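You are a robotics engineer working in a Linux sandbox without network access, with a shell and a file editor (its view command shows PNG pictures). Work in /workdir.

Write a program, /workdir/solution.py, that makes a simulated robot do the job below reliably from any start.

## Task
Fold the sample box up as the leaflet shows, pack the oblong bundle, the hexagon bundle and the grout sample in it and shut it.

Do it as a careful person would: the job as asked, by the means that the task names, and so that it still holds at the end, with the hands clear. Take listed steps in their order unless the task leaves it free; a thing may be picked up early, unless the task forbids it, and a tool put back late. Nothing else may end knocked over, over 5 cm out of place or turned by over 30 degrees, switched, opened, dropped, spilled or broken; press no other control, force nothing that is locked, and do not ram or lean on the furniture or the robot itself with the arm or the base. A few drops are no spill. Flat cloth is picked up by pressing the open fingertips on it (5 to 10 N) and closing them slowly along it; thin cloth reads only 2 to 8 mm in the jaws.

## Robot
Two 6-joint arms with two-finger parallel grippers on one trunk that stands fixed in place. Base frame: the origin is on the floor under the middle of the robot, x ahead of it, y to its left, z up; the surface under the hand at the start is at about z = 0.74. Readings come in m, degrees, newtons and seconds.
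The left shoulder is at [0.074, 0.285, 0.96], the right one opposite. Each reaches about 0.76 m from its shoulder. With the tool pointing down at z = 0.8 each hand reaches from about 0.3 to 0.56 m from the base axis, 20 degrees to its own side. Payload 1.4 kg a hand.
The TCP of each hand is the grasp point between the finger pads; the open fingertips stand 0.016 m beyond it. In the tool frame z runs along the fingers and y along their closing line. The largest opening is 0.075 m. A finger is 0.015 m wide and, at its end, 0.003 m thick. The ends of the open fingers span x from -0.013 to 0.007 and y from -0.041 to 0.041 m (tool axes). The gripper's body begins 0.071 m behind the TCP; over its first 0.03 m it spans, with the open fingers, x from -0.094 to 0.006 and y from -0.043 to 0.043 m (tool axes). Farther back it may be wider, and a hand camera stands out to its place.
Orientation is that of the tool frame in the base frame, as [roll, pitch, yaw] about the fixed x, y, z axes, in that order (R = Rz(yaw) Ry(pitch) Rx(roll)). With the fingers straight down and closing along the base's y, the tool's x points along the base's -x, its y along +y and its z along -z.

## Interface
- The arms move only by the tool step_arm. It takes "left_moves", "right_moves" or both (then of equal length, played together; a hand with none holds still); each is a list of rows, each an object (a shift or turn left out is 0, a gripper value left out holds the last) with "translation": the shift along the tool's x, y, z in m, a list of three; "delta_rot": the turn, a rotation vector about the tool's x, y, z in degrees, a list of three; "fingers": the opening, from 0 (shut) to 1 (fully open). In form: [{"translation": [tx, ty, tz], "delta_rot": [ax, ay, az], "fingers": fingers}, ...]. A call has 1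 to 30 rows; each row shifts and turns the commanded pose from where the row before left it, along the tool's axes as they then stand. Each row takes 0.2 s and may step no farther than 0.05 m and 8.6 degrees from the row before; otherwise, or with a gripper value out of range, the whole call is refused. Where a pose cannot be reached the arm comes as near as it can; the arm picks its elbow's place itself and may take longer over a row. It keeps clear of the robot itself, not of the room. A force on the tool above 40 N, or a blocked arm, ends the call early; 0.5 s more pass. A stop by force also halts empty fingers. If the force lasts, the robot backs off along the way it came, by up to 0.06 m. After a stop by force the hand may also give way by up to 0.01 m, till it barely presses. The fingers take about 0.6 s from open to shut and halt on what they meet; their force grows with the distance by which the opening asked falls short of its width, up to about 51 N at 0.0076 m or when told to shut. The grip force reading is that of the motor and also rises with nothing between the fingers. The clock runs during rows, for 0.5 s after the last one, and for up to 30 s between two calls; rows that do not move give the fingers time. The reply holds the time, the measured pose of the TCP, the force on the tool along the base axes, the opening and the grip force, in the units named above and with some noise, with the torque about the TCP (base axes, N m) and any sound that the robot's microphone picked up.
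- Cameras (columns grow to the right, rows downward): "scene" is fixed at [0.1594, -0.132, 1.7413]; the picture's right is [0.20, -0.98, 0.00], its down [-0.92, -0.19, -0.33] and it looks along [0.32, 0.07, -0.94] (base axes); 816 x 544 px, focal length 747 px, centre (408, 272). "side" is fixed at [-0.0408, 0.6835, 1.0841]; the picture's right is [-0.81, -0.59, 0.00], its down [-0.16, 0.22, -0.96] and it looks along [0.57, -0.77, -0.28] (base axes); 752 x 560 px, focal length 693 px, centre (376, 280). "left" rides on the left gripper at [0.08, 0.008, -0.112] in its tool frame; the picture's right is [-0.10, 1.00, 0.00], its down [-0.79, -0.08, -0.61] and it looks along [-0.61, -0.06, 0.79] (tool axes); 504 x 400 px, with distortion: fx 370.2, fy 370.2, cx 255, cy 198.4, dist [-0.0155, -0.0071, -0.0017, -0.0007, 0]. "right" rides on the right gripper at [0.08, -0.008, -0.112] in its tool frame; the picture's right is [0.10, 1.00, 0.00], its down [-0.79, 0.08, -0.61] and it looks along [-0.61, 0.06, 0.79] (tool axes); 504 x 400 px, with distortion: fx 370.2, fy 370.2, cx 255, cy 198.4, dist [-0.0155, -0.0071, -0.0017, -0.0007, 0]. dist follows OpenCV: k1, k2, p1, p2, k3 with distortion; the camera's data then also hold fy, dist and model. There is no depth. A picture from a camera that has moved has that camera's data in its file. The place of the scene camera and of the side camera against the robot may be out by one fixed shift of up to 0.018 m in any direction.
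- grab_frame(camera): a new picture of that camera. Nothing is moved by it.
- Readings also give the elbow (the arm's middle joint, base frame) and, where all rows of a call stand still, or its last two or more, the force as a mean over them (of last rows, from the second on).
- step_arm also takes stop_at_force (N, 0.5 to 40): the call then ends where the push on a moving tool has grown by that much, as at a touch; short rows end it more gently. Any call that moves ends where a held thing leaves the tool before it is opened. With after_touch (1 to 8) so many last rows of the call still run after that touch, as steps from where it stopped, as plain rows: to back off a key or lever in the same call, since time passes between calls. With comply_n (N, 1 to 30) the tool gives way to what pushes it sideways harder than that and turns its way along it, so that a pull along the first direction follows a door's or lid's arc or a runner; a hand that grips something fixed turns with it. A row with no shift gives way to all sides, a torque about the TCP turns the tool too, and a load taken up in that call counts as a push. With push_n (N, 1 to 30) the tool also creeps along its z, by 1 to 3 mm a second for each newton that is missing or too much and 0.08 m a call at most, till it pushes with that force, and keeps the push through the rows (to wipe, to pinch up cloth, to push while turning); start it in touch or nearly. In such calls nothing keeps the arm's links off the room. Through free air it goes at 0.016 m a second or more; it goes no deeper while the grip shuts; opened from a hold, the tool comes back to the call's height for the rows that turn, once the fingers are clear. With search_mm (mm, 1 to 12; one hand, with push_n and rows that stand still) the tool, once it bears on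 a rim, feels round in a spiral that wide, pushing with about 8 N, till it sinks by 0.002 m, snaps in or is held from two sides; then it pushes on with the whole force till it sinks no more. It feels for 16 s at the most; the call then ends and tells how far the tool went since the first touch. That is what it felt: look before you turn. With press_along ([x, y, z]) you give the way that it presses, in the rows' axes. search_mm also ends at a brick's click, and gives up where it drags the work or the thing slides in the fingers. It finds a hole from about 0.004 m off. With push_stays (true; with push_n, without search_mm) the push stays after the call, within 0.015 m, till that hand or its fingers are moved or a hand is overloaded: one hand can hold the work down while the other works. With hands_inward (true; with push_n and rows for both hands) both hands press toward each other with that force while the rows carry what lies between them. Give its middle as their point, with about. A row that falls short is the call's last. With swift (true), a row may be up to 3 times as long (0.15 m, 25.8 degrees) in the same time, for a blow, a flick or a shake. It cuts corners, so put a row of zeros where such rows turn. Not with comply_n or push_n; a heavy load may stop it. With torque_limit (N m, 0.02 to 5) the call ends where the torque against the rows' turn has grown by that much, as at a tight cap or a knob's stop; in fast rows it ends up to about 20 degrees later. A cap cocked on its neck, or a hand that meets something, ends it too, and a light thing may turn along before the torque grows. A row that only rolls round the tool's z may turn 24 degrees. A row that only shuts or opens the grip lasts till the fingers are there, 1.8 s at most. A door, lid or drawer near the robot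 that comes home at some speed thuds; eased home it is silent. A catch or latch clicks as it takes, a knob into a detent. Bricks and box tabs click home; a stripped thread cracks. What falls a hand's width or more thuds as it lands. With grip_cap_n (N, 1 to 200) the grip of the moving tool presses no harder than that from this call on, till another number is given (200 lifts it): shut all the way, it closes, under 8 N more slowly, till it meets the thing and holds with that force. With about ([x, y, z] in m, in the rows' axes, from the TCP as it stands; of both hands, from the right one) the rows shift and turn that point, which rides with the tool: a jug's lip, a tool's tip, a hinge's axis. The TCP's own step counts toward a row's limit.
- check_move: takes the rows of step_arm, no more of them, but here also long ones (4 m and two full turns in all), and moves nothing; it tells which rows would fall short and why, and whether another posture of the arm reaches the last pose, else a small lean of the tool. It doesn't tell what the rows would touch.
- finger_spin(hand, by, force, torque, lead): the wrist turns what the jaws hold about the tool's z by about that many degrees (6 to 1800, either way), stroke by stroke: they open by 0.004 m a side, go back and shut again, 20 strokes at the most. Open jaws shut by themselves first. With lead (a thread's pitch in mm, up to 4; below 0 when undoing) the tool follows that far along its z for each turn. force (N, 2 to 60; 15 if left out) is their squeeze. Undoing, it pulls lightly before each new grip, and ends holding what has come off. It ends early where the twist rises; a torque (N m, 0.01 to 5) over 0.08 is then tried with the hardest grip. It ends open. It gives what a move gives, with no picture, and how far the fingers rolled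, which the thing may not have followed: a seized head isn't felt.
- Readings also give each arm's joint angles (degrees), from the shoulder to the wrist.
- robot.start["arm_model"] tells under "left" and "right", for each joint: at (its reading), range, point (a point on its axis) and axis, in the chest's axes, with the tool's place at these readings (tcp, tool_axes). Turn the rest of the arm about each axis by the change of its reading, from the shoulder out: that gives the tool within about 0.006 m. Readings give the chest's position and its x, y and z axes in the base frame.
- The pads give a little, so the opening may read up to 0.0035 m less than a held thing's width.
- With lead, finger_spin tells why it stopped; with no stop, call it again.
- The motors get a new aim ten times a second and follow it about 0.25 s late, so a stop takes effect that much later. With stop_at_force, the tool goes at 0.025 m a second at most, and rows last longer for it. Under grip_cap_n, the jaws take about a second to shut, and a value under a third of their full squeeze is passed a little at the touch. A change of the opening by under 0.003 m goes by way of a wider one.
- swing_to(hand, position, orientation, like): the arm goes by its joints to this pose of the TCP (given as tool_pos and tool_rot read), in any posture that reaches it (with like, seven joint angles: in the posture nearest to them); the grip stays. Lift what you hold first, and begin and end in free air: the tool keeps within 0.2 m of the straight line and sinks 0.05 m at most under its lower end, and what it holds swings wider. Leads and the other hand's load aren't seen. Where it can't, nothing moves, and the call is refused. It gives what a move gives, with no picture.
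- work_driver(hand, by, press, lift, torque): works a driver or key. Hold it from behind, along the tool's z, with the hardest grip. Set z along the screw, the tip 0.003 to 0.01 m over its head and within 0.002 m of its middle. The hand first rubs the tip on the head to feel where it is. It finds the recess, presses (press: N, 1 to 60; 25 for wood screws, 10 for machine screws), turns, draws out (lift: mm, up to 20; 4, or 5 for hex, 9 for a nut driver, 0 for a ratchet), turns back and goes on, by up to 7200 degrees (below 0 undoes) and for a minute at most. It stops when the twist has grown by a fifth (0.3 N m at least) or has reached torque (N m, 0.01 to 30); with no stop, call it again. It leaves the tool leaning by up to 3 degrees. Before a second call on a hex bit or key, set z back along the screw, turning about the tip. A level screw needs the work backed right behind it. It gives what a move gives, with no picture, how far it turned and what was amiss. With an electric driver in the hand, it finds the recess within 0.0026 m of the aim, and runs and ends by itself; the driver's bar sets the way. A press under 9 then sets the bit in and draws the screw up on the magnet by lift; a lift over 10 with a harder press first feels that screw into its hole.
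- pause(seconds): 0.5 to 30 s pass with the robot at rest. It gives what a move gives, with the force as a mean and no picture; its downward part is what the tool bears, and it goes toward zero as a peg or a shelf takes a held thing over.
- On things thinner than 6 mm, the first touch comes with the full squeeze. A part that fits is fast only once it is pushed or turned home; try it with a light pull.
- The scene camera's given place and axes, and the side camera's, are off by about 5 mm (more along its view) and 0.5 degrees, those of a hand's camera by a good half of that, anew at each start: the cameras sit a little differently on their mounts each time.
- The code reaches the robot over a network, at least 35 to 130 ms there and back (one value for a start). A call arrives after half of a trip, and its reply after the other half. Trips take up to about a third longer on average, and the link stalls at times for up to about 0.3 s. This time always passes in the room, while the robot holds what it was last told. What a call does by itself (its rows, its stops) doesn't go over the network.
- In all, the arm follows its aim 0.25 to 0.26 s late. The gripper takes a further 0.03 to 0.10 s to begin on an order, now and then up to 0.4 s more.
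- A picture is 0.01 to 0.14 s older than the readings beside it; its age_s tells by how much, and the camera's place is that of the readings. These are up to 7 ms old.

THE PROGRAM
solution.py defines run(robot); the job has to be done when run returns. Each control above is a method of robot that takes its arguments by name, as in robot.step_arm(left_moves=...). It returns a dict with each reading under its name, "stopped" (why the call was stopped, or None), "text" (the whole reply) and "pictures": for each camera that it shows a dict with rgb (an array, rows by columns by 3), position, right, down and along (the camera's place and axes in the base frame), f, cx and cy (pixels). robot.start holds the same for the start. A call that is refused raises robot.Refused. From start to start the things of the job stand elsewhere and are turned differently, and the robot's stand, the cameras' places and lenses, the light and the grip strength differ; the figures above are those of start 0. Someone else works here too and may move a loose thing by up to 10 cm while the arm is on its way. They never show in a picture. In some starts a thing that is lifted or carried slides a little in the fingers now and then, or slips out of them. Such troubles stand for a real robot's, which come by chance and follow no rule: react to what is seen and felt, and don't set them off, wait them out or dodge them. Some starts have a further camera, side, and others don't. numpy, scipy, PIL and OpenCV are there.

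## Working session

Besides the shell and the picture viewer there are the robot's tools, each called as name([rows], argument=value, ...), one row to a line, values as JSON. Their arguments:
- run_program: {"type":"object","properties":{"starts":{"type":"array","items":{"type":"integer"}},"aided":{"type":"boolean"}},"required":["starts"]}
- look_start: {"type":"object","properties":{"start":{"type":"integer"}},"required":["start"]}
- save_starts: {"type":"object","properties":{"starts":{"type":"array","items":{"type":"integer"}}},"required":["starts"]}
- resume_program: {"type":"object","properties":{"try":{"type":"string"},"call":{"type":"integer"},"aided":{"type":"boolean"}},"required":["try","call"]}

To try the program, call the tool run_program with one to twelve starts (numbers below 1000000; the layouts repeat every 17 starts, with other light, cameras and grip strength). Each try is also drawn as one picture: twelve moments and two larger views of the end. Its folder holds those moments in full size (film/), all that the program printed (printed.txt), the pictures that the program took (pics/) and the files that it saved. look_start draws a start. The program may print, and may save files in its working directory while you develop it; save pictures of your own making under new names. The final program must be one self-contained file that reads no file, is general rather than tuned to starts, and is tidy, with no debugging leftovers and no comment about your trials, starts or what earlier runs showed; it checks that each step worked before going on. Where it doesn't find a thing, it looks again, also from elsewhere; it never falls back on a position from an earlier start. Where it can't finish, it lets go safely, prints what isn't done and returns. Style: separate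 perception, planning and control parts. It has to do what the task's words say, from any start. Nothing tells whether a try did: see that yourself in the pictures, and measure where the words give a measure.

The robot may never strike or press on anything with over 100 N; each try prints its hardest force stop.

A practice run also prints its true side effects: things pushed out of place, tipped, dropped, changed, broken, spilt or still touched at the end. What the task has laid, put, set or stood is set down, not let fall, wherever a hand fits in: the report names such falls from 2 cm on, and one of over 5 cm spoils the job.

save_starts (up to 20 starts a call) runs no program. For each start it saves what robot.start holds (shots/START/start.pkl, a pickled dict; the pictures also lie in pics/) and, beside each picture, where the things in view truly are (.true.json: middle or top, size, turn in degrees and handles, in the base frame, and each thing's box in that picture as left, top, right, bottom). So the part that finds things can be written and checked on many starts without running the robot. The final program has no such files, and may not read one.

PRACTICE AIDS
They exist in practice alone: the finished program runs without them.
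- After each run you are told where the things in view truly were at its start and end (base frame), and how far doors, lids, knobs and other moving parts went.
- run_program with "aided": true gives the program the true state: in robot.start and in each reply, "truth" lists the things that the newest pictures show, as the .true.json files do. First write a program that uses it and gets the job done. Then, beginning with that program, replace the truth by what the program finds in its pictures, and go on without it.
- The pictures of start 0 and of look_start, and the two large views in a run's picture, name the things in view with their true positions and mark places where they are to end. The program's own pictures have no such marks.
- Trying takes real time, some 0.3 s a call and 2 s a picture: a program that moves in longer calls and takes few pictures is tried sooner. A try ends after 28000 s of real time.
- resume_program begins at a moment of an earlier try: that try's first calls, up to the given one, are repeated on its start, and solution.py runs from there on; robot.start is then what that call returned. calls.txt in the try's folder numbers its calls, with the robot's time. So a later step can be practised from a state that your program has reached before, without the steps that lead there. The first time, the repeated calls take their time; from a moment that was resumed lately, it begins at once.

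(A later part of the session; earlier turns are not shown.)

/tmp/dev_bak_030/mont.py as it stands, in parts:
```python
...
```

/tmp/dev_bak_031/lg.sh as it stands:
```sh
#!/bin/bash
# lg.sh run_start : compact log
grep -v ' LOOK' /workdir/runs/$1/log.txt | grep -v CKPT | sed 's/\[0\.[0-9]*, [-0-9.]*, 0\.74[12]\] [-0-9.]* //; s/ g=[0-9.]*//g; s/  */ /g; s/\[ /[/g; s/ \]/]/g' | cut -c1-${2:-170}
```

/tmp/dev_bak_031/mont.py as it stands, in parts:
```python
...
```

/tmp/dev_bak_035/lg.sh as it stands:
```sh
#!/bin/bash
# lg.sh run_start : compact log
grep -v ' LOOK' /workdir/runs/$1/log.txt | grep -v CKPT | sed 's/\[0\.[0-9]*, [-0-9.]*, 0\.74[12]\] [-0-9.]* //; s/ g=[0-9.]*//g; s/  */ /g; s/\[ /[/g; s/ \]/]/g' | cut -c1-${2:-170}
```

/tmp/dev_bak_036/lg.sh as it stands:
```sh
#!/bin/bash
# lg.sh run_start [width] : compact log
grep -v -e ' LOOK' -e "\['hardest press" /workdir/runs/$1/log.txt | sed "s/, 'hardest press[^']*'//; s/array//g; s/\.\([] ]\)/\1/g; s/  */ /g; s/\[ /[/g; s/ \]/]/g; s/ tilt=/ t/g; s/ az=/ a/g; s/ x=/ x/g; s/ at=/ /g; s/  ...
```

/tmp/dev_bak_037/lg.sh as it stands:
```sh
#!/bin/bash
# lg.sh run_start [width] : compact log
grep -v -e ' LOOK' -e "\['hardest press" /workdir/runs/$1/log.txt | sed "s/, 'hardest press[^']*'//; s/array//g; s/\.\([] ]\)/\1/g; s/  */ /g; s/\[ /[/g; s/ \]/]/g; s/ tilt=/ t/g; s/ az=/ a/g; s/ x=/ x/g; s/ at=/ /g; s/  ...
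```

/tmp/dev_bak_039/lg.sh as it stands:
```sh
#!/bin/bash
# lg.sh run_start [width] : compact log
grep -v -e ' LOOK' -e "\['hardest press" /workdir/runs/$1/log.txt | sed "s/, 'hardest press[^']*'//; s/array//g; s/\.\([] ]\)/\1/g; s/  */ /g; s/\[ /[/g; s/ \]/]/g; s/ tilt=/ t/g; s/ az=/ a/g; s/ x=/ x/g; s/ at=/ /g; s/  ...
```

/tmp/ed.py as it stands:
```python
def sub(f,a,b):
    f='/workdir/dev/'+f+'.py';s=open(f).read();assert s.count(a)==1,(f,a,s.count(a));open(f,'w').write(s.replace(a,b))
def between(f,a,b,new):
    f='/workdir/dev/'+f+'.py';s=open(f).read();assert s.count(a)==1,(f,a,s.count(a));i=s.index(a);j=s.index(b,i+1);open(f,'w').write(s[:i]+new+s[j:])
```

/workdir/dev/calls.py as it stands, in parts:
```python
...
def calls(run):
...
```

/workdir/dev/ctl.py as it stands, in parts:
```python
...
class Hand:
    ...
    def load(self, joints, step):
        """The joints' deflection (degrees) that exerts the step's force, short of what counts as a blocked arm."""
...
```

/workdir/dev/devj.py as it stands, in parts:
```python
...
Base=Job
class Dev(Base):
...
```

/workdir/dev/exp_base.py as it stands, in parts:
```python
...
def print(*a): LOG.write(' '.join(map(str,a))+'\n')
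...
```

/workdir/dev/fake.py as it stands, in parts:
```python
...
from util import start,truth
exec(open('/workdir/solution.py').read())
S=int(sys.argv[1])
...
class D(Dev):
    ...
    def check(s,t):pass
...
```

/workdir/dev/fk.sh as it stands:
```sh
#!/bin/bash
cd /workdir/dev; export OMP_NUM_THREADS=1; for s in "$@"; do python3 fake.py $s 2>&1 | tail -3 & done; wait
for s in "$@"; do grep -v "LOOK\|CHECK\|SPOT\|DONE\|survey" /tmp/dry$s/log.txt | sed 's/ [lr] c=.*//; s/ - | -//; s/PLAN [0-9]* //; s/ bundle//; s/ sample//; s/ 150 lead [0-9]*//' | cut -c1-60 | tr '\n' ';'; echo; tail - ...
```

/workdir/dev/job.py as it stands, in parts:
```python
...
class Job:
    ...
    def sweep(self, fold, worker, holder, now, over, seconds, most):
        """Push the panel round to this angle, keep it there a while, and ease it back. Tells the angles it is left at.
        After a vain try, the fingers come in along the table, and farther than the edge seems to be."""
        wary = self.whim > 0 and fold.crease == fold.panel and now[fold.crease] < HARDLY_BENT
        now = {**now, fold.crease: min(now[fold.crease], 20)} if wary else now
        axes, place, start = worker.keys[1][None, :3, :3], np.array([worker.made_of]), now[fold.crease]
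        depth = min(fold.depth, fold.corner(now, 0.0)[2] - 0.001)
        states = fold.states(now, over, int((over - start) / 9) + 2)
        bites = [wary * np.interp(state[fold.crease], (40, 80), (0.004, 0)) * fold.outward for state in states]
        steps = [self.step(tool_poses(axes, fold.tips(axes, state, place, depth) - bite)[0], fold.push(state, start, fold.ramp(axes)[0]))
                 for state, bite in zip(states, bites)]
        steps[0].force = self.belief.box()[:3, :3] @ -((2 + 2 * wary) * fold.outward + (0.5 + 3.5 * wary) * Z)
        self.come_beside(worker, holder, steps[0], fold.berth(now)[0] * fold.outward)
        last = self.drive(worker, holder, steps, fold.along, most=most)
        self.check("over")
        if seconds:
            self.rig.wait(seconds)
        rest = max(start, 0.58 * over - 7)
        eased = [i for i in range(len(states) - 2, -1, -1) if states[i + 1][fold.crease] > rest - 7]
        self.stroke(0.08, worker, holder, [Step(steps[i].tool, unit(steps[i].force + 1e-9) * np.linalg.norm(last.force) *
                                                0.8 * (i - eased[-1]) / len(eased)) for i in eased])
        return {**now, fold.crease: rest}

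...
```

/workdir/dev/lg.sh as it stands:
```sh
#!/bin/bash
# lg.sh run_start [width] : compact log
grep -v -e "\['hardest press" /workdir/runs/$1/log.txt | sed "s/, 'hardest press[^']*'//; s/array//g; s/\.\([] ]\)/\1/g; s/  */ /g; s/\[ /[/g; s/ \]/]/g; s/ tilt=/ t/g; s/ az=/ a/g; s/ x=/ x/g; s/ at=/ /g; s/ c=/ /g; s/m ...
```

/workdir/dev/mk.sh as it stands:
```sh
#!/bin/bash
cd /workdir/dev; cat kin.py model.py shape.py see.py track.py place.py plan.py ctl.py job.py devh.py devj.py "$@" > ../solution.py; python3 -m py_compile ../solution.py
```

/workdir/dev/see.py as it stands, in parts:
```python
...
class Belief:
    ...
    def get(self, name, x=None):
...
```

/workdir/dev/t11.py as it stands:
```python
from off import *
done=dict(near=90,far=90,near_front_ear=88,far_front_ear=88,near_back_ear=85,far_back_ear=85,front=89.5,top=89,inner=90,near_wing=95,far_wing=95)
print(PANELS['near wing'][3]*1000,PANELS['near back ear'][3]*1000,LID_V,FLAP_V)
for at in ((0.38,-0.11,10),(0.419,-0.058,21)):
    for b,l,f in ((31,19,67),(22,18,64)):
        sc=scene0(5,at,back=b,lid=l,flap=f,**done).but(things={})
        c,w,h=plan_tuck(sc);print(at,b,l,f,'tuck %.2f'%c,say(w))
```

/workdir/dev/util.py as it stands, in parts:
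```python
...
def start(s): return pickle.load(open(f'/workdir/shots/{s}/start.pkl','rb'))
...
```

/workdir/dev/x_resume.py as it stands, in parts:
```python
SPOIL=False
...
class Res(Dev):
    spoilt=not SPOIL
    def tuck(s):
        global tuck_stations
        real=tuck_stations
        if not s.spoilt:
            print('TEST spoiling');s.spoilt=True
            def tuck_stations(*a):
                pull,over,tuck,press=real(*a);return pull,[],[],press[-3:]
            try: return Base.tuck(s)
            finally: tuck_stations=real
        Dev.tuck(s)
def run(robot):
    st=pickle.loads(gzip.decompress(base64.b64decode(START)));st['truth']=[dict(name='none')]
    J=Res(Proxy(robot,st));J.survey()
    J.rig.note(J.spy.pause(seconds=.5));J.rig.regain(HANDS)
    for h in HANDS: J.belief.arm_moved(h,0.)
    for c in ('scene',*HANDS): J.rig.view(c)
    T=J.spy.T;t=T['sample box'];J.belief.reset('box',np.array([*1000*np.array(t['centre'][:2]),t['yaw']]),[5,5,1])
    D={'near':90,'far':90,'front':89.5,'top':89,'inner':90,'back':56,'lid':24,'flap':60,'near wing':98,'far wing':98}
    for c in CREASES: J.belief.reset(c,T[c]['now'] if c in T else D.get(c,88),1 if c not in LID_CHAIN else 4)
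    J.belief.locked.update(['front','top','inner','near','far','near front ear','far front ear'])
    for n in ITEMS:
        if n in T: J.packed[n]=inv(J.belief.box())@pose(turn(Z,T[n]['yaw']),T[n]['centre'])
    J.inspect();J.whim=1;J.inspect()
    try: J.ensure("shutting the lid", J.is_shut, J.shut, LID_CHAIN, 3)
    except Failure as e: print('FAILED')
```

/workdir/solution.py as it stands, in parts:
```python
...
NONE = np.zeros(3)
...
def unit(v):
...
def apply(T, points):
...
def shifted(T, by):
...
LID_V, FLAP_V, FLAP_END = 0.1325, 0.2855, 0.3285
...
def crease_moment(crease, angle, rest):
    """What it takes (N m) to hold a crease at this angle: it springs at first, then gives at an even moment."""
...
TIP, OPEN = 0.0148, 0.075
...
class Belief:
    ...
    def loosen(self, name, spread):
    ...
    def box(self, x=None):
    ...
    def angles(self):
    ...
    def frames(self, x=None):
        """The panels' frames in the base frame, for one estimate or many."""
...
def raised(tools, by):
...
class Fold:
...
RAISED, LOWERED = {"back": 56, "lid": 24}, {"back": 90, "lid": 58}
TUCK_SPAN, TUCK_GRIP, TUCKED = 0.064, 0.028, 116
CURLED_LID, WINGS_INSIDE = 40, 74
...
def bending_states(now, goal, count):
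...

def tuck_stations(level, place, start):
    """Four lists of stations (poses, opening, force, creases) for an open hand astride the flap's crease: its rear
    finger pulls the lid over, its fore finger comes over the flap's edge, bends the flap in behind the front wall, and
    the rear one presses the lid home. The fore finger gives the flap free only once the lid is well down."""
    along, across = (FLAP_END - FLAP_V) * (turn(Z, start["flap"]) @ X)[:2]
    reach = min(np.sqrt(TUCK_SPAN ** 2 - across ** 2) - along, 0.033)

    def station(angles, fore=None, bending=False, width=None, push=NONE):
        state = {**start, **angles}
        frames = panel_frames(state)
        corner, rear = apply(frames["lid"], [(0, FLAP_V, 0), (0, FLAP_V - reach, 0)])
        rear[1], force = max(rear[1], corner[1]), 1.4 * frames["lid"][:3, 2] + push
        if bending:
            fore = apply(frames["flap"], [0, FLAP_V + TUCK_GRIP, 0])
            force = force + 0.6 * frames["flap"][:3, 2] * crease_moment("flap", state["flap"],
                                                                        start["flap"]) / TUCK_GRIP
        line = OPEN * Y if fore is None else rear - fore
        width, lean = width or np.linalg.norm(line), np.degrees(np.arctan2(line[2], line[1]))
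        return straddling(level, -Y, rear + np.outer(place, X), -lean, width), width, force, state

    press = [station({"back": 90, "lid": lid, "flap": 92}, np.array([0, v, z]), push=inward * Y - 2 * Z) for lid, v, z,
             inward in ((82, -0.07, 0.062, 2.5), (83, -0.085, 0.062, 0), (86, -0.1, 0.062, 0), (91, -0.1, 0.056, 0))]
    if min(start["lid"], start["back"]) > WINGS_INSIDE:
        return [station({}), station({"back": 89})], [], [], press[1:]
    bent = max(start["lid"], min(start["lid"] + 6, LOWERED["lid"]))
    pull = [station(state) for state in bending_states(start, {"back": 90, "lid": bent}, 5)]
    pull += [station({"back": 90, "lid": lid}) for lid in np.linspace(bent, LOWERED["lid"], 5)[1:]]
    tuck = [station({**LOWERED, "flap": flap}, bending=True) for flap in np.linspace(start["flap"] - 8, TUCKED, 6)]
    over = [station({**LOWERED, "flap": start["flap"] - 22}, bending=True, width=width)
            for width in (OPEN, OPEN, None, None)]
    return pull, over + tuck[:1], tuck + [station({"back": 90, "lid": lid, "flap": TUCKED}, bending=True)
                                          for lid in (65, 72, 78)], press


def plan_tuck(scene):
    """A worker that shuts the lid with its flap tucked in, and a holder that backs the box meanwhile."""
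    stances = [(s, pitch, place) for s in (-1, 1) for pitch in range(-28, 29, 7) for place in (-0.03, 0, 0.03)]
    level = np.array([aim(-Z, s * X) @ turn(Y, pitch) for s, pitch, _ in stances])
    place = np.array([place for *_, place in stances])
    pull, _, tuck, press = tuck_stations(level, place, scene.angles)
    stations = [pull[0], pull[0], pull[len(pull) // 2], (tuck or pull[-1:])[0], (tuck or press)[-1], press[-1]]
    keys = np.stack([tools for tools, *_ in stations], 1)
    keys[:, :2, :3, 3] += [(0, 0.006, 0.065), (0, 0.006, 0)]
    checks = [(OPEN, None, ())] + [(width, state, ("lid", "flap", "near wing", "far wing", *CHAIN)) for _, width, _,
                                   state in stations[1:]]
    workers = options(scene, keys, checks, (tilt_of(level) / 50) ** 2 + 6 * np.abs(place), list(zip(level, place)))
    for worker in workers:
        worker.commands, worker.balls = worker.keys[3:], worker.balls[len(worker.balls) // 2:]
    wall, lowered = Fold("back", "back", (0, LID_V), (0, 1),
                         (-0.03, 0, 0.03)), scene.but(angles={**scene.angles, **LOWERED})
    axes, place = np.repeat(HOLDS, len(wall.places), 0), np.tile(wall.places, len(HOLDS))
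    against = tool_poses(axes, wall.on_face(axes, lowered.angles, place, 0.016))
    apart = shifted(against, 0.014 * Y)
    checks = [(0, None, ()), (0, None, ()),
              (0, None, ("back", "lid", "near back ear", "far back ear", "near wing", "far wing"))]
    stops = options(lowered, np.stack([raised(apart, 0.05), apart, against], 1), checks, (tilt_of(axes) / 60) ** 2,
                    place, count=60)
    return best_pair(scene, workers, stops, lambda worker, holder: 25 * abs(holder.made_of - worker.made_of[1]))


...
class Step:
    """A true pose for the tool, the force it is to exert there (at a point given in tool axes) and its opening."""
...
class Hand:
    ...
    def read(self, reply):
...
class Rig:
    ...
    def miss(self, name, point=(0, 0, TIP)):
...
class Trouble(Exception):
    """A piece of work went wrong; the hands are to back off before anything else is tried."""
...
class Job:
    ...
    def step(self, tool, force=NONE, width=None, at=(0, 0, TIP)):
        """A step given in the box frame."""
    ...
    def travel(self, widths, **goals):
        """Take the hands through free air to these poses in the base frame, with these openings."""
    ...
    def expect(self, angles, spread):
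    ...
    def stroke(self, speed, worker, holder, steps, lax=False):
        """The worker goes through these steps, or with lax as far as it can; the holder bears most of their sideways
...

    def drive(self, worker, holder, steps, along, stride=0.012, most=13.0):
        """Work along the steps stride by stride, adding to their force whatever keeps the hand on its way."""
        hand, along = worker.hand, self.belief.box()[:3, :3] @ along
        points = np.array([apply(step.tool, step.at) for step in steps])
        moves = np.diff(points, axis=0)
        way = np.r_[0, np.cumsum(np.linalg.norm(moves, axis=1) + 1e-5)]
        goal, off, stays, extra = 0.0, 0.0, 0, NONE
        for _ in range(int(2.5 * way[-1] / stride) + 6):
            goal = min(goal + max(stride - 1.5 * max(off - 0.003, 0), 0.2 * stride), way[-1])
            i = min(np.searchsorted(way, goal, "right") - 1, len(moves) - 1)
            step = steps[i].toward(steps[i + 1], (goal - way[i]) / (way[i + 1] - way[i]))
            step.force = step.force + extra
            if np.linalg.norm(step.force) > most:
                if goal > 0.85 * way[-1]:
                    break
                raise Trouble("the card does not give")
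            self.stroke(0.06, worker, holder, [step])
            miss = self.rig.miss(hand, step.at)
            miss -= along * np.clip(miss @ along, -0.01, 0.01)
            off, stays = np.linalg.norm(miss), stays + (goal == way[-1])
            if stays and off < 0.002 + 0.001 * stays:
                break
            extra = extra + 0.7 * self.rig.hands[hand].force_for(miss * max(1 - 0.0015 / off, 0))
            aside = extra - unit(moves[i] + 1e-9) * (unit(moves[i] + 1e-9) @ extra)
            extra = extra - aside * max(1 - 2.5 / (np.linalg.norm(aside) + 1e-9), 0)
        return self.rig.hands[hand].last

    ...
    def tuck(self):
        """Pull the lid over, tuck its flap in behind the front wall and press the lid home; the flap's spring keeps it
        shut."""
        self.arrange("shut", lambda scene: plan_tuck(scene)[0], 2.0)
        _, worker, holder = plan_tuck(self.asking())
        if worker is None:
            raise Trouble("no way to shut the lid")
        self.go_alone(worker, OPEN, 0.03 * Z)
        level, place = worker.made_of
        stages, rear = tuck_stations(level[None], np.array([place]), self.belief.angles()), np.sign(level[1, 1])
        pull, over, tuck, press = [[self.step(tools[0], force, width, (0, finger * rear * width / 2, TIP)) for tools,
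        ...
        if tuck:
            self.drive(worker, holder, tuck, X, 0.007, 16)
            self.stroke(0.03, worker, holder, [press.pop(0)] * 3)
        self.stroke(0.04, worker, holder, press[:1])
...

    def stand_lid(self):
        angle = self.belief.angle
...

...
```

```bash
cd /workdir; dev/lg.sh 058_start158 120 | grep -v "^survey" | awk 'NR<135' 
```

```text
P 0 survey 0.73 [65.64639371990383, 91.52647220767938, 61.275766979100965] 0.00 - | -
11 L lrs 93-0 151-1 148-0 box -1 2 0 back=45/46 lid=19/19 flap=62/60
16 L lrs 87-0 171-0 149-0 box -1 2 0 
P 16 slide [39 -1 30] 1 0.08 r 0.08 [-122 -55 0] t0 a-180 x-90 | -
21 L lrs 103-1 58-7 130-0 box -1 2 0 
 23 pinched 0 r: w=2.5 [0 3 2]
 24 towed 0 r: w=2.6 [-3 1 1]
28 L rls 58-3 55-2 149-0 box -1 2 0 
P 29 tuck 1.09 r 0.95 0.0 t28 a-180 x180 | l 0.08 0.0 t12 a60 x-151
35 L lrs 0-0 91-13 139-0 box -2 2 0 
 37 15/228 at 2 165 153 FF [-0 -1.3 0.5] miss -2 5 3 w75 | 60 20 50
 39 26/228 at 1 157 158 FF [-0.1 -1 0.6] miss -1 4 1 w75 | 60 20 52
 41 39/228 at 1 146 162 FF [-0.1 -0.8 0.5] miss -1 3 2 w75 | 60 20 56
 43 53/228 at 0 132 166 FF [-0.2 -0.7 0.6] miss -0 3 1 w75 | 60 21 59
 45 68/228 at -0 118 169 FF [-0.2 -0.6 0.5] miss 0 2 2 w75 | 60 22 63
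 47 83/228 at -1 104 172 FF [-0.3 -0.5 0.5] miss 1 1 1 w75 | 60 22 66
 49 98/228 at -0 91 172 FF [-0.3 -0.5 0.4] miss 0 -1 1 w75 | 60 24 70
 51 113/228 at -1 75 173 FF [-0.3 -0.5 0.3] miss 1 -0 1 w75 | 60 24 75
 53 128/228 at -2 60 171 FF [-0.3 -0.5 0.2] miss 2 -0 1 w75 | 60 26 79
 55 143/228 at -1 46 169 FF [-0.3 -0.4 0] miss 1 -1 1 w75 | 60 27 83
 57 158/228 at -1 31 164 FF [-0.3 -0.4 -0.1] miss 1 -0 2 w75 | 60 28 87
 59 173/228 at -2 18 158 FF [-0.4 -0.4 0] miss 2 -0 1 w75 | 60 31 90
 61 188/228 at -2 8 150 FF [-0.4 -0.3 -0.1] miss 2 -3 0 w75 | 60 37 90
 63 203/228 at -2 -1 142 FF [-0.4 -0.3 -0.2] miss 2 -5 -2 w75 | 60 42 90
 65 215/228 at -2 -11 131 FF [-0.3 -0.6 -0.5] miss 2 -2 1 w75 | 60 50 90
 67 228/228 at -2 -19 121 FF [-0.4 -0.6 -0.4] miss 2 -2 0 w75 | 60 56 90
 71 over flap=59 0
76 L lrs 54-2 66-2 80-0 box -3 4 0 back=93/90 lid=57/59
 79 7/82 at -2 -77 117 FF [-0 -0.4 -1.6] miss 2 4 4 w51 | 60 61 90
 81 10/82 at -2 -74 117 FF [-0.5 0.3 -1] miss 2 2 2 w51 | 65 61 90
 83 17/82 at -3 -67 112 FF [-0.6 1.6 -1.1] miss 3 0 2 w47 | 77 63 89
 85 24/82 at -3 -62 110 FF [-0.7 3 -0.8] miss 3 1 -0 w43 | 78 68 88
 87 31/82 at -8 -34 109 FF [-0.7 4.4 -0.2] miss 8 -21 -1 w36 | 60 65 90
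 89 32/82 at -8 -36 108 FF [-1.1 2.2 0.4] miss 8 -19 -2 w36 | 60 65 90
 91 34/82 at -7 -40 106 FF [-0.8 2 0.2] miss 7 -15 -0 w36 | 60 67 90
 93 35/82 at -6 -41 106 FF [-0.7 2 0.3] miss 6 -15 -1 w36 | 60 67 90
 95 37/82 at -5 -42 103 FF [-0.6 1.9 0.2] miss 6 -14 -0 w36 | 60 68 90
 97 38/82 at -4 -43 103 FF [-0.6 1.9 0.3] miss 4 -14 -1 w36 | 60 68 90
 99 39/82 at -4 -43 102 FF [-0.6 1.9 0.2] miss 4 -14 -2 w36 | 60 69 90
 101 41/82 at -5 -45 100 FF [-0.5 1.8 -0] miss 5 -13 -1 w36 | 60 70 90
 103 42/82 at -5 -45 98 FF [-0.5 1.8 -0.1] miss 5 -13 -1 w36 | 60 71 90
 105 44/82 at -5 -46 97 FF [-0.6 1.8 -0] miss 5 -13 -1 w36 | 60 72 90
 107 45/82 at -6 -46 95 FF [-0.6 1.8 -0] miss 6 -13 -1 w36 | 60 72 90
 109 46/82 at -6 -46 95 FF [-0.6 1.9 0.1] miss 6 -13 -1 w36 | 60 72 90
 111 48/82 at -6 -47 93 FF [-0.6 1.9 0.1] miss 6 -13 -1 w36 | 60 73 90
 113 49/82 at -7 -47 91 FF [-0.7 1.9 0.2] miss 7 -14 -0 w36 | 60 74 90
 115 51/82 at -6 -46 91 FF [-0.7 1.9 0.6] miss 6 -14 -2 w36 | 60 74 90
 117 52/82 at -6 -46 91 FF [-0.7 2 0.7] miss 6 -14 -3 w36 | 60 74 90
 119 53/82 at -5 -47 91 FF [-0.6 1.9 0.7] miss 5 -14 -4 w36 | 60 74 90
 121 55/82 at -4 -50 88 FF [-0.5 1.8 0.2] miss 5 -12 -3 w36 | 60 76 90
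 123 56/82 at -5 -49 85 FF [-0.5 1.8 0.1] miss 6 -12 -1 w36 | 60 77 90
 125 58/82 at -6 -49 84 FF [-0.6 1.8 0.3] miss 6 -13 -2 w36 | 60 77 90
 127 59/82 at -5 -49 84 FF [-0.6 1.9 0.5] miss 6 -14 -2 w36 | 60 78 90
 129 60/82 at -4 -49 82 FF [-0.6 1.9 0.5] miss 5 -14 -3 w36 | 60 78 90
 131 62/82 at -5 -49 82 FF [-0.6 1.9 0.5] miss 5 -14 -4 w36 | 60 78 90
 133 63/82 at -6 -50 79 FF [-0.6 1.8 0.2] miss 6 -13 -2 w36 | 60 79 90
 135 65/82 at -5 -51 79 FF [-0.6 1.9 0.4] miss 5 -13 -3 w36 | 60 80 90
 137 66/82 at -6 -51 78 FF [-0.6 1.8 0.2] miss 6 -13 -3 w36 | 60 80 90
 139 67/82 at -5 -52 76 FF [-0.6 1.8 0] miss 6 -11 -3 w36 | 60 81 90
 141 69/82 at -6 -53 74 FF [-0.6 1.8 0.1] miss 6 -11 -2 w36 | 60 82 90
 143 70/82 at -6 -52 73 FF [-0.6 1.8 0.2] miss 6 -12 -3 w36 | 60 82 90
 145 72/82 at -6 -51 71 FF [-0.6 1.8 0.2] miss 6 -12 -3 w36 | 57 83 90
 147 73/82 at -7 -51 71 FF [-0.6 1.8 0.4] miss 7 -13 -3 w36 | 55 83 90
 150 tucked back=90 flap=55 lid=83 0 l: w=0.3 [-4 8 -1] r: w=36.2 [7 -12 -4]
 153 closed back=90 flap=34 lid=86 0 l: w=0.3 [-4 8 -1] r: w=33.3 [6 -17 0]
 155 8/17 at -5 -37 63 FF [-0 -0.1 -3.4] miss 5 -4 1 w60 | 39 86 90
 157 14/17 at -4 -38 62 FF [-0.1 -0.4 -3.1] miss 5 -4 -4 w60 | 33 86 90
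 159 17/17 at -4 -38 60 FF [0.2 -0.6 -3.9] miss 5 -4 -5 w60 | 28 87 90
 161 17/17 at -4 -40 60 FF [0.9 -0.9 -5.3] miss 5 -2 -5 w60 | 24 87 90
 163 17/17 at -4 -40 59 FF [1.4 -1 -6.4] miss 5 -2 -5 w60 | 21 87 90
 165 17/17 at -4 -40 59 FF [1.9 -1.1 -7.5] miss 5 -2 -4 w60 | 16 88 90
 168 pressed back=90 flap=16 lid=88 0 l: w=0.3 [7 -7 2] r: w=60.2 [4 -2 -3]
177 L lrs 56-10 92-8 97-0 ** box -2 3 0 back=59/55 lid=50/56 flap=43/35
P 177 flap bend {'back': 2, 'lid': 0, 'flap': 122} 0.29 r 0.29 [45 308 0] t64 a-110 x164 | -
184 L lrs 0-0 66-4 64-0 * box -1 2 0 flap=42/35
shutting the lid: the box is not bent as it seemed
P 184 flap bend {'back': 2, 'lid': 0, 'flap': 122} 0.29 r 0.29 [45 308 0] t59 a-111 x165 | -
189 L lrs 0-0 64-1 48-0 box -2 2 0 flap=40/35 nbe=98~6 nw=100/100 fbe=89/88
 193 pinched 0
 196 over back=-0 flap=122 lid=1 nbe=88 0 r: w=2.7 [-0 -3 -0]
205 L lrs 95-0 146-1 127-0 box -2 2 -1 back=4/11 lid=25/17 flap=59/63 nbe=90/88 nw=100/100 fbe=89/88
P 205 raise 0.56 l 0.56 50.0 t16 a68 x-137 | -
210 L rls 106-11 37-0 155-0 box -2 2 -1 back=4/11 lid=24/17
 240 over back=66 fbe=94 flap=64 lid=58 nbe=96 0
248 L lrs 138-7 149-0 117-4 AMISS 1.3*** box -1 2 0 back=13/16 lid=22/18
253 L lrs 99-5 88-3 123-4 box -2 2 0 
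P 254 tuck 1.99 r 1.73 0.0 t28 a-180 x180 | l 0.26 0.0 t24 a60 x-155
260 L lrs 0-0 75-13 126-4 box -2 2 -1 
 262 15/324 at 3 247 96 FF [-0 -0.9 1.1] miss -3 -0 0 w75 | 64 20 18
 264 30/324 at 5 236 109 FF [0 -1 1] miss -5 0 -2 w75 | 64 24 20
 266 45/324 at 4 225 120 FF [0 -1 0.9] miss -4 1 -2 w75 | 64 26 23
 268 60/324 at 4 212 129 FF [0.1 -1.1 0.6] miss -4 4 -1 w75 | 64 29 26
 270 74/324 at 6 203 136 FF [0.1 -0.9 0.4] miss -6 0 0 w75 | 64 30 28
 272 89/324 at 5 190 144 FF [0.1 -0.9 0.3] miss -5 1 -2 w75 | 64 34 30
 274 104/324 at 6 175 151 FF [0.2 -1 0.1] miss -6 1 -2 w75 | 64 37 32
 276 119/324 at 6 162 157 FF [0.2 -0.9 -0.1] miss -6 1 -1 w75 | 64 39 35
 278 134/324 at 5 149 162 FF [0.2 -0.9 -0.2] miss -5 1 1 w75 | 64 41 37
 280 149/324 at 5 132 166 FF [0.2 -1 -0.3] miss -5 3 -1 w75 | 64 44 40
 282 164/324 at 5 120 167 FF [0.3 -0.8 -0.6] miss -5 1 0 w75 | 64 47 41
 284 179/324 at 3 103 166 FF [0.3 -0.8 -0.7] miss -3 3 4 w75 | 64 48 47
 286 191/324 at 2 91 169 FF [0.1 -0.7 -0.3] miss -2 3 4 w75 | 64 48 51
 288 203/324 at 1 81 170 FF [-0.1 -0.5 -0] miss -1 1 3 w75 | 64 48 54
 290 218/324 at 1 66 169 FF [-0.2 -0.5 0.1] miss -1 1 1 w75 | 64 49 58
 292 233/324 at 1 52 166 FF [-0.3 -0.5 0.1] miss -1 1 2 w75 | 64 51 62
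 294 248/324 at -0 38 164 FF [-0.3 -0.5 0] miss 0 -0 2 w75 | 64 52 66
 296 263/324 at -1 24 159 FF [-0.4 -0.5 0.1] miss 1 -1 3 w75 | 64 55 69
 298 278/324 at -1 17 156 FF [-0.5 -0.5 0.3] miss 1 -7 -1 w75 | 64 57 70
 300 287/324 at 1 13 154 FF [-0.5 -1 0.1] miss -1 -9 -6 w75 | 64 57 70
 302 291/324 at 3 7 152 FF [-0 -1.6 -0.8] miss -3 -6 -6 w75 | 64 57 71
 304 298/324 at 4 5 149 FF [0.4 -1.9 -1.8] miss -4 -10 -8 w75 | 64 57 72
 306 301/324 at 7 -6 147 FF [1.2 -2.5 -3.4] miss -7 -1 -8 w75 | 64 57 nan
 309 308/324 at 8 -15 133 FF [1.8 -2.3 -5.1] miss -8 4 1 w75 | 64 58 80
 311 322/324 at 2 -24 119 FF [1.8 -2 -5.1] miss -2 4 4 w75 | 63 60 nan
 314 324/324 at 2 -24 118 FF [1.4 -1.7 -4.5] miss -2 4 3 w75 | 63 60 nan
 317 324/324 at 2 -25 117 FF [1.2 -1.5 -4] miss -2 4 4 w75 | 62 62 83
 319 324/324 at 2 -25 117 FF [0.9 -1.3 -3.3] miss -2 4 4 w75 | 62 62 83
 321 324/324 at 2 -23 117 FF [0.6 -1.1 -2.6] miss -2 2 4 w75 | 62 62 83
 325 over back=83 fw=94 flap=74 lid=63 nw=97 0
330 L lrs 1-1 31-62 32-19 AMISS 4.4*** box -21 55 -2 back=70/22 lid=24/58 flap=98/72 nw=84/97
shutting the lid: the lid did not come over as it should
337 L lrs 148-4 174-0 121-0 AMISS 1.5*** box -2 2 0 back=33/35 lid=23/21 flap=73/72 nbe=91/88 nw=96/97 fbe=89/88 fw=97/9
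342 L lrs 136-2 75-3 125-0 box -2 2 0 
DONE shutting the lid 342 t=1760 cpu=56
FAILED
```

```bash
cd /workdir; python3 - <<'E'
import pickle,numpy as np
f=open('runs/058_start158/calls.pkl','rb')
try:
  while 1:
    n,k,kw,r=pickle.load(f)
    if 66<=n<=92 and r.get('truth'):
        T={t['name']:t for t in r['truth']}
        print(n,k,*[(a.replace('sample box','')[:9],np.round(np.array(T[a]['centre'])*1000,1).tolist(),T[a].get('tilt'),T[a].get('yaw') if a=='sample box' else '') for a in('sample box','sample box lid','sample box lid flap') if a in T])
except EOFError: pass
E
ls runs/058_start158/pics | grep png | tr '\n' ' ' | cut -c1-900; ls -la --time-style=full-iso runs/058_start158/w0011* runs/058_start158/w0342*; python3 dev/mont.py 058_start158 3 500 074 075 080 084 086 088
```

```text
67 step_arm ('', [397.0, -16.0, 741.0], 0, 28.0) (' lid', [389.0, -1.0, 835.0], None, '') (' lid flap', [427.0, -73.0, 868.0], None, '')
69 step_arm ('', [397.0, -16.0, 741.0], 0, 28.0) (' lid', [390.0, -3.0, 832.0], None, '') (' lid flap', [429.0, -77.0, 861.0], None, '')
73 step_arm ('', [397.0, -16.0, 741.0], 0, 28.0) (' lid', [390.0, -3.0, 832.0], None, '') (' lid flap', [430.0, -77.0, 860.0], None, '')
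77 step_arm ('', [397.0, -16.0, 741.0], 0, 28.0) (' lid', [390.0, -3.0, 831.0], None, '') (' lid flap', [430.0, -77.0, 860.0], None, '')
78 step_arm ('', [397.0, -16.0, 741.0], 0, 28.0) (' lid', [390.0, -3.0, 831.0], None, '') (' lid flap', [430.0, -77.0, 860.0], None, '')
79 step_arm ('', [397.0, -16.0, 741.0], 0, 28.0) (' lid', [390.0, -4.0, 829.0], None, '') (' lid flap', [430.0, -79.0, 855.0], None, '')
81 step_arm ('', [397.0, -16.0, 741.0], 0, 28.0) (' lid', [390.0, -3.0, 830.0], None, '') (' lid flap', [429.0, -77.0, 855.0], None, '')
83 step_arm ('', [397.0, -16.0, 741.0], 0, 28.0) (' lid', [390.0, -3.0, 829.0], None, '') (' lid flap', [428.0, -75.0, 849.0], None, '')
85 step_arm ('', [397.0, -16.0, 741.0], 0, 28.0) (' lid', [391.0, -4.0, 824.0], None, '') (' lid flap', [429.0, -77.0, 839.0], None, '')
87 step_arm ('', [400.0, -20.0, 741.0], 0, 27.0) (' lid', [394.0, -10.0, 824.0], None, '') (' lid flap', [434.0, -87.0, 844.0], None, '')
89 step_arm ('', [400.0, -20.0, 741.0], 0, 27.0) (' lid', [395.0, -10.0, 825.0], None, '') (' lid flap', [434.0, -87.0, 844.0], None, '')
91 step_arm ('', [400.0, -20.0, 741.0], 0, 27.0) (' lid', [395.0, -11.0, 822.0], None, '') (' lid flap', [435.0, -89.0, 839.0], None, '')
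1067_scene.png 1068_left.png 1069_right.png 1072_left.png 1073_right.png 1074_scene.png 1077_left.png 1078_right.png 1079_scene.png 1082_left.png 1083_right.png 1084_scene.png 1089_right.png 1090_left.png 1091_scene.png 1096_left.png 1097_right.png 1098_scene.png 1101_right.png 1103_right.png 1105_right.png 1107_right.png 1109_right.png 1111_right.png 1113_right.png 1115_right.png 1117_right.png 1119_right.png 1121_right.png 1123_right.png 1125_right.png 1127_right.png 1129_right.png 1131_right.png 1133_left.png 1134_right.png 1137_left.png 1138_right.png 1139_scene.png 1143_right.png 1145_right.png 1147_right.png 1149_right.png 1151_right.png 1153_right.png 1155_right.png 1157_right.png 1159_right.png 1161_right.png 1163_right.png 1165_right.png 1167_right.png 1169_right.png 1171_right.png 1173_right.png 1175_right.png 1177_right.png 1179_right.png 1181_right.png 1183_right.png 1185_rig
-rw-r--r-- 1 agent agent 1554844 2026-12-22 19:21:51.499370787 +0000 runs/058_start158/w0011.pkl.gz
-rw-r--r-- 1 agent agent 1562966 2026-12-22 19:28:30.095352886 +0000 runs/058_start158/w0342.pkl.gzTraceback (most recent call last):
    fh = fp.fileno()
         ^^^^^^^^^
AttributeError: '_idat' object has no attribute 'fileno'

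During handling of the above exception, another exception occurred:

Traceback (most recent call last):
  File "/workdir/dev/mont.py", line 10, in <module>
    M.save('/tmp/m.png')
    ~~~~~~^^^^^^^^^^^^^^
ValueError: cannot write empty image
```

View /tmp/m.png

```bash
cd /workdir; python3 dev/mont.py 058_start158 3 500 1138 1143 1145 1147 1149 1151; grep -n "FLAP_END\b.*=" dev/model.py | head -3
```

```text
10:LID_V, FLAP_V, FLAP_END = 0.1325, 0.2855, 0.3285
```

View /tmp/m.png

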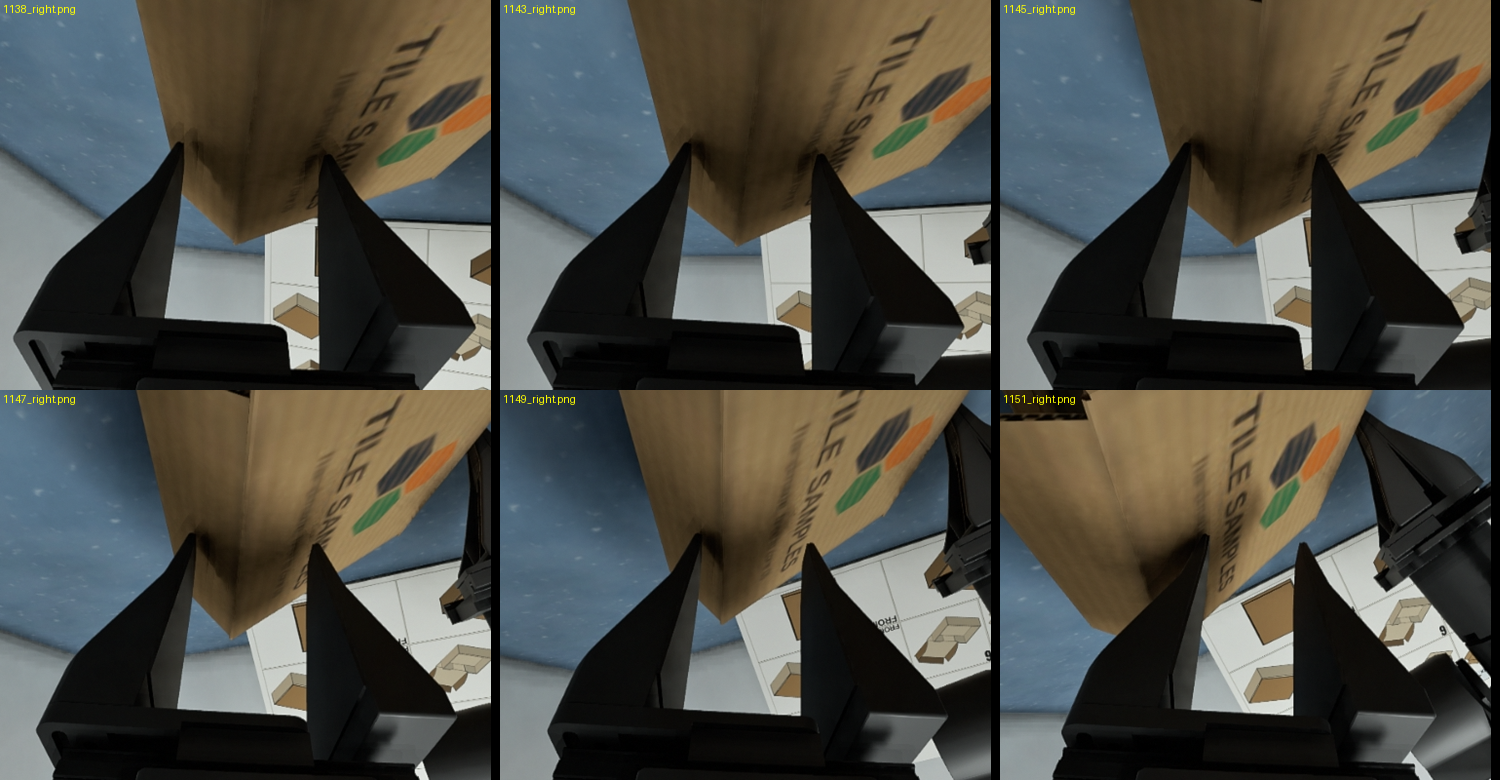

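```bash
cd /workdir; python3 - <<'E'
exec(open('/workdir/dev/ed.py').read())
sub('plan','''TUCK_SPAN, TUCK_GRIP, TUCKED = 0.064, 0.028, 116''','''TUCK_SPAN, TUCK_GRIP, BEND_GRIP, TUCKED = 0.064, 0.028, 0.038, 116''')
sub('plan','''def tuck_stations(level, place, start):''','''def tuck_stations(level, place, start, lowered=LOWERED["lid"]):''')
sub('plan','''presses the lid home. The fore finger gives the flap free only once the lid is well down."""''','''presses the lid home. The fore finger bears far from the crease while it bends the flap, or the lid would dip under it,
    and it gives the flap free only once the lid is well down."""''')
sub('plan','''fore=None, bending=False, width''','''fore=None, grip=None, width''')
sub('plan','''        if bending:
            fore = apply(frames["flap"], [0, FLAP_V + TUCK_GRIP, 0])
            force = force + 0.6 * frames["flap"][:3, 2] * crease_moment("flap", state["flap"], start["flap"]) / TUCK_GRIP''','''        if grip:
            fore = apply(frames["flap"], [0, FLAP_V + grip, 0])
            force = force + 0.6 * frames["flap"][:3, 2] * crease_moment("flap", state["flap"], start["flap"]) / grip''')
between('plan','''    bent = max(start["lid"], min(''','''

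def plan_tuck''','''    bent, low = max(start["lid"], min(start["lid"] + 6, lowered)), {"back": 90, "lid": lowered}
    pull = [station(state) for state in bending_states(start, {"back": 90, "lid": bent}, 5)]
    pull += [station({"back": 90, "lid": lid}) for lid in np.linspace(bent, lowered, 5)[1:]]
    states = [{**low, "flap": flap} for flap in np.linspace(start["flap"] - 8, TUCKED, 6)]
    states += [{"back": 90, "lid": lid, "flap": TUCKED} for lid in np.linspace(lowered, 78, 4)[1:]]
    grips = TUCK_GRIP + (BEND_GRIP - TUCK_GRIP) * np.array([0, 0.6, 1, 1, 1, 0.6, 0.2, 0, 0])
    tuck = [station(state, grip=grip) for state, grip in zip(states, grips)]
    over = [station({**low, "flap": start["flap"] - 22}, grip=TUCK_GRIP, width=width) for width in (OPEN, OPEN, None, None)]
    return pull, over + tuck[:1], tuck, press
''')
sub('job','''stride=0.012, most=13.0):
        """Work along the steps stride by stride, adding to their force whatever keeps the hand on its way."""''','''stride=0.012, most=13.0, slippery=0.0):
        """Work along the steps stride by stride, adding to their force whatever keeps the hand on its way.
        Tells the last step, or None if the hand has slipped off within the slippery share of the way."""''')
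sub('job','''        goal, off, stays, extra = 0.0, 0.0, 0, NONE
''','''        goal, off, stays, extra, miss = 0.0, 0.0, 0, NONE, NONE
''')
sub('job','''            miss = self.rig.miss(hand, step.at)
''','''            before, miss = miss, self.rig.miss(hand, step.at)
            if goal < slippery * way[-1] and min(-miss @ unit(step.force), (before - miss) @ unit(step.force)) > 0.012:
                return None
''')
between('job','''        level, place = worker.made_of
        stages, rear = tuck_stations''','''        self.check("over")
        self.travel({holder.hand''','''        start = self.belief.angles()
        pull, over, tuck, press = self.tuck_steps(worker, start)
        self.stroke(0.08, worker, None, [Step(shifted(pull[0].tool, self.belief.box()[:3, :3] @ [0, 0.006, up])) for up in (0.04, 0)])
        self.drive(worker, None, pull, X, 0.015, 10)
        self.expect(LOWERED if over else {"back": 89, "lid": start["lid"]}, 3)
        self.belief.loosen("box", [3, 3, 1])
        if over:
            self.reach_over(worker, over)
''')
sub('job','''            self.drive(worker, holder, tuck, X, 0.007, 16)
''','''            self.bend_in(worker, holder, start, tuck)
''')
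sub('job','''    def stand_lid(self):''','''    def tuck_steps(self, worker, start, lowered=LOWERED["lid"]):
        level, place = worker.made_of
        stages, rear = tuck_stations(level[None], np.array([place]), start, lowered), np.sign(level[1, 1])
        return [[self.step(tools[0], force, width, (0, finger * rear * width / 2, TIP)) for tools, width, force, _ in stations]
                for stations, finger in zip(stages, (1, 1, -1, 1))]

    def reach_over(self, worker, over):
        self.stroke(0.05, worker, None, over)
        if self.rig.hands[worker.hand].width > over[-1].fingers * OPEN + 0.006:
            raise Trouble("the finger has caught on the flap's edge")

    def bend_in(self, worker, holder, start, tuck):
        """Bend the flap in. A finger that slips over its crease takes it anew, with the lid as low as it has dipped."""
        for lowered in (66, 68, None):
            if self.drive(worker, holder, tuck, X, 0.007, 16, 0.55):
                return
            if lowered is None:
                raise Trouble("the finger keeps slipping off the flap")
            print("shutting the lid: the finger has slipped off the flap")
            pull, over, tuck, _ = self.tuck_steps(worker, start, lowered)
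            self.stroke(0.06, worker, holder, [Step(raised(pull[-1].tool, up), fingers=1.0) for up in (0.012, 0.012, 0)])
            self.reach_over(worker, over)

    def stand_lid(self):''')
s=open('/workdir/dev/x_resume.py').read()
a=s.index("    spoilt=not SPOIL");b=s.index("def run(robot)")
s=s[:a]+'''    def tuck_steps(s,w,st,lowered=58):
        global BEND_GRIP
        BEND_GRIP=0.028 if SPOIL and lowered==58 else 0.038
        return Dev.tuck_steps(s,w,st,lowered)
    def tuck(s): Base.tuck(s);s.watch=()
    def reach_over(s,*a): Dev.reach_over(s,*a);s.watch=('flap','lid','back')
'''+s[b:]
open('/workdir/dev/x_resume.py','w').write(s.replace('LID_CHAIN, 3)','LID_CHAIN, 1)'))
E
dev/mk.sh; cp solution.py /tmp/devsol.py; sed -i "s#/workdir/solution.py#/tmp/devsol.py#" dev/fake.py; (dev/fk.sh 16 > /tmp/fk.txt 2>&1 &) ; cd dev; python3 t11.py | tail -2; cd ..; dev/mk.sh x_resume.py x_start158.py
```

```text
(0.419, -0.058, 21) 31 19 67 tuck 0.84 r c=0.71 at=0.0 tilt=28 az=-180 x=180
(0.419, -0.058, 21) 22 18 64 tuck 1.25 r c=1.11 at=0.0 tilt=28 az=-180 x=180
```

resume_program(try="056_start158", call=1001, aided=true)

```text
start 158: the program ran to its end; ended at 1548 s after 138 calls; force stops 0; side effects: none; picture: runs/059_start158/film.png
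truly, at the start (base frame, m): sample box middle [0.359, 0.128, 0.741], turned 54.0 degrees; oblong bundle middle [0.662, 0.043, 0.75], turned -24.0 degrees; sample box inside top [0.358, 0.129, 0.743], turned 54.0 degrees; hexagon bundle middle [0.569, -0.095, 0.75], turned 142.0 degrees; grout sample middle [0.526, -0.173, 0.755], turned 129.0 degrees; sample box back wall middle [0.272, 0.19, 0.741], turned to -0.0 degrees (shut 90.0, open 0.0); sample box right side middle [0.428, 0.222, 0.741], turned to 0.0 degrees (shut 90.0, open 0.0); sample box right back ear middle [0.341, 0.285, 0.741], turned to 0.0 degrees (shut 90.0, open 0.0); sample box front wall middle [0.446, 0.065, 0.741], turned to -0.0 degrees (shut 90.0, open 0.0); sample box lid middle [0.19, 0.25, 0.741], turned to 0.0 degrees (shut 90.0, open 0.0); sample box right front ear middle [0.515, 0.159, 0.741], turned to -0.0 degrees (shut 90.0, open 0.0); sample box left side middle [0.291, 0.033, 0.741], turned to 0.0 degrees (shut 90.0, open 0.0); sample box left back ear middle [0.204, 0.095, 0.741], turned to 0.0 degrees (shut 90.0, open 0.0); sample box right lid wing middle [0.25, 0.339, 0.741], turned to 0.0 degrees (shut 90.0, open 0.0); sample box wall top middle [0.47, 0.048, 0.741], turned to -0.0 degrees (shut 90.0, open 0.0); sample box left front ear middle [0.378, -0.03, 0.741], turned to -0.0 degrees (shut 90.0, open 0.0)
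truly, at the end (base frame, m): sample box middle [0.398, -0.016, 0.741], turned 29.0 degrees; oblong bundle middle [0.359, -0.026, 0.753], turned -61.0 degrees; sample box inside top [0.397, -0.015, 0.743], turned 29.0 degrees; hexagon bundle middle [0.411, 0.039, 0.753], turned 60.0 degrees; grout sample middle [0.439, -0.016, 0.758], turned -61.0 degrees; sample box wall top middle [0.435, -0.085, 0.793], turned to 89.6 degrees (shut 90.0, open 0.0); sample box left front ear middle [0.38, -0.115, 0.767], turned to 89.6 degrees (shut 90.0, open 0.0); sample box back wall middle [0.358, 0.056, 0.767], turned to 89.3 degrees (shut 90.0, open 0.0); sample box lid middle [0.395, -0.011, 0.789], turned to 93.1 degrees (shut 90.0, open 0.0); sample box right back ear middle [0.416, 0.083, 0.767], turned to 89.6 degrees (shut 90.0, open 0.0); sample box front wall middle [0.437, -0.088, 0.767], turned to 89.4 degrees (shut 90.0, open 0.0); sample box inner wall middle [0.433, -0.082, 0.767], turned to 89.6 degrees (shut 90.0, open 0.0); sample box lid flap middle [0.431, -0.078, 0.765], turned to 87.0 degrees (shut 90.0, open 0.0); sample box left lid wing middle [0.322, -0.053, 0.77], turned to 99.6 degrees (shut 90.0, open 0.0); sample box left back ear middle [0.305, 0.023, 0.767], turned to 89.6 degrees (shut 90.0, open 0.0); sample box left side middle [0.317, -0.06, 0.767], turned to 89.5 degrees (shut 90.0, open 0.0)
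truly, parts that move: sample box back wall turns from 90 (shut) to 0 (open) degrees: -0 at the start, -0 to 90.5 on the way, 89.3 at the end; sample box right side turns from 90 (shut) to 0 (open) degrees: 0 at the start, 0 to 89.5 on the way, 89.5 at the end; sample box right back ear turns from 90 (shut) to 0 (open) degrees: 0 at the start, 0 to 90 on the way, 89.6 at the end; sample box front wall turns from 90 (shut) to 0 (open) degrees: -0 at the start, -0 to 89.4 on the way, 89.4 at the end; sample box lid turns from 90 (shut) to 0 (open) degrees: 0 at the start, 0 to 93.1 on the way, 93.1 at the end; sample box right front ear turns from 90 (shut) to 0 (open) degrees: -0 at the start, -0 to 89.6 on the way, 89.6 at the end; sample box left side turns from 90 (shut) to 0 (open) degrees: 0 at the start, 0 to 89.8 on the way, 89.5 at the end; sample box left back ear turns from 90 (shut) to 0 (open) degrees: 0 at the start, 0 to 90 on the way, 89.6 at the end
```

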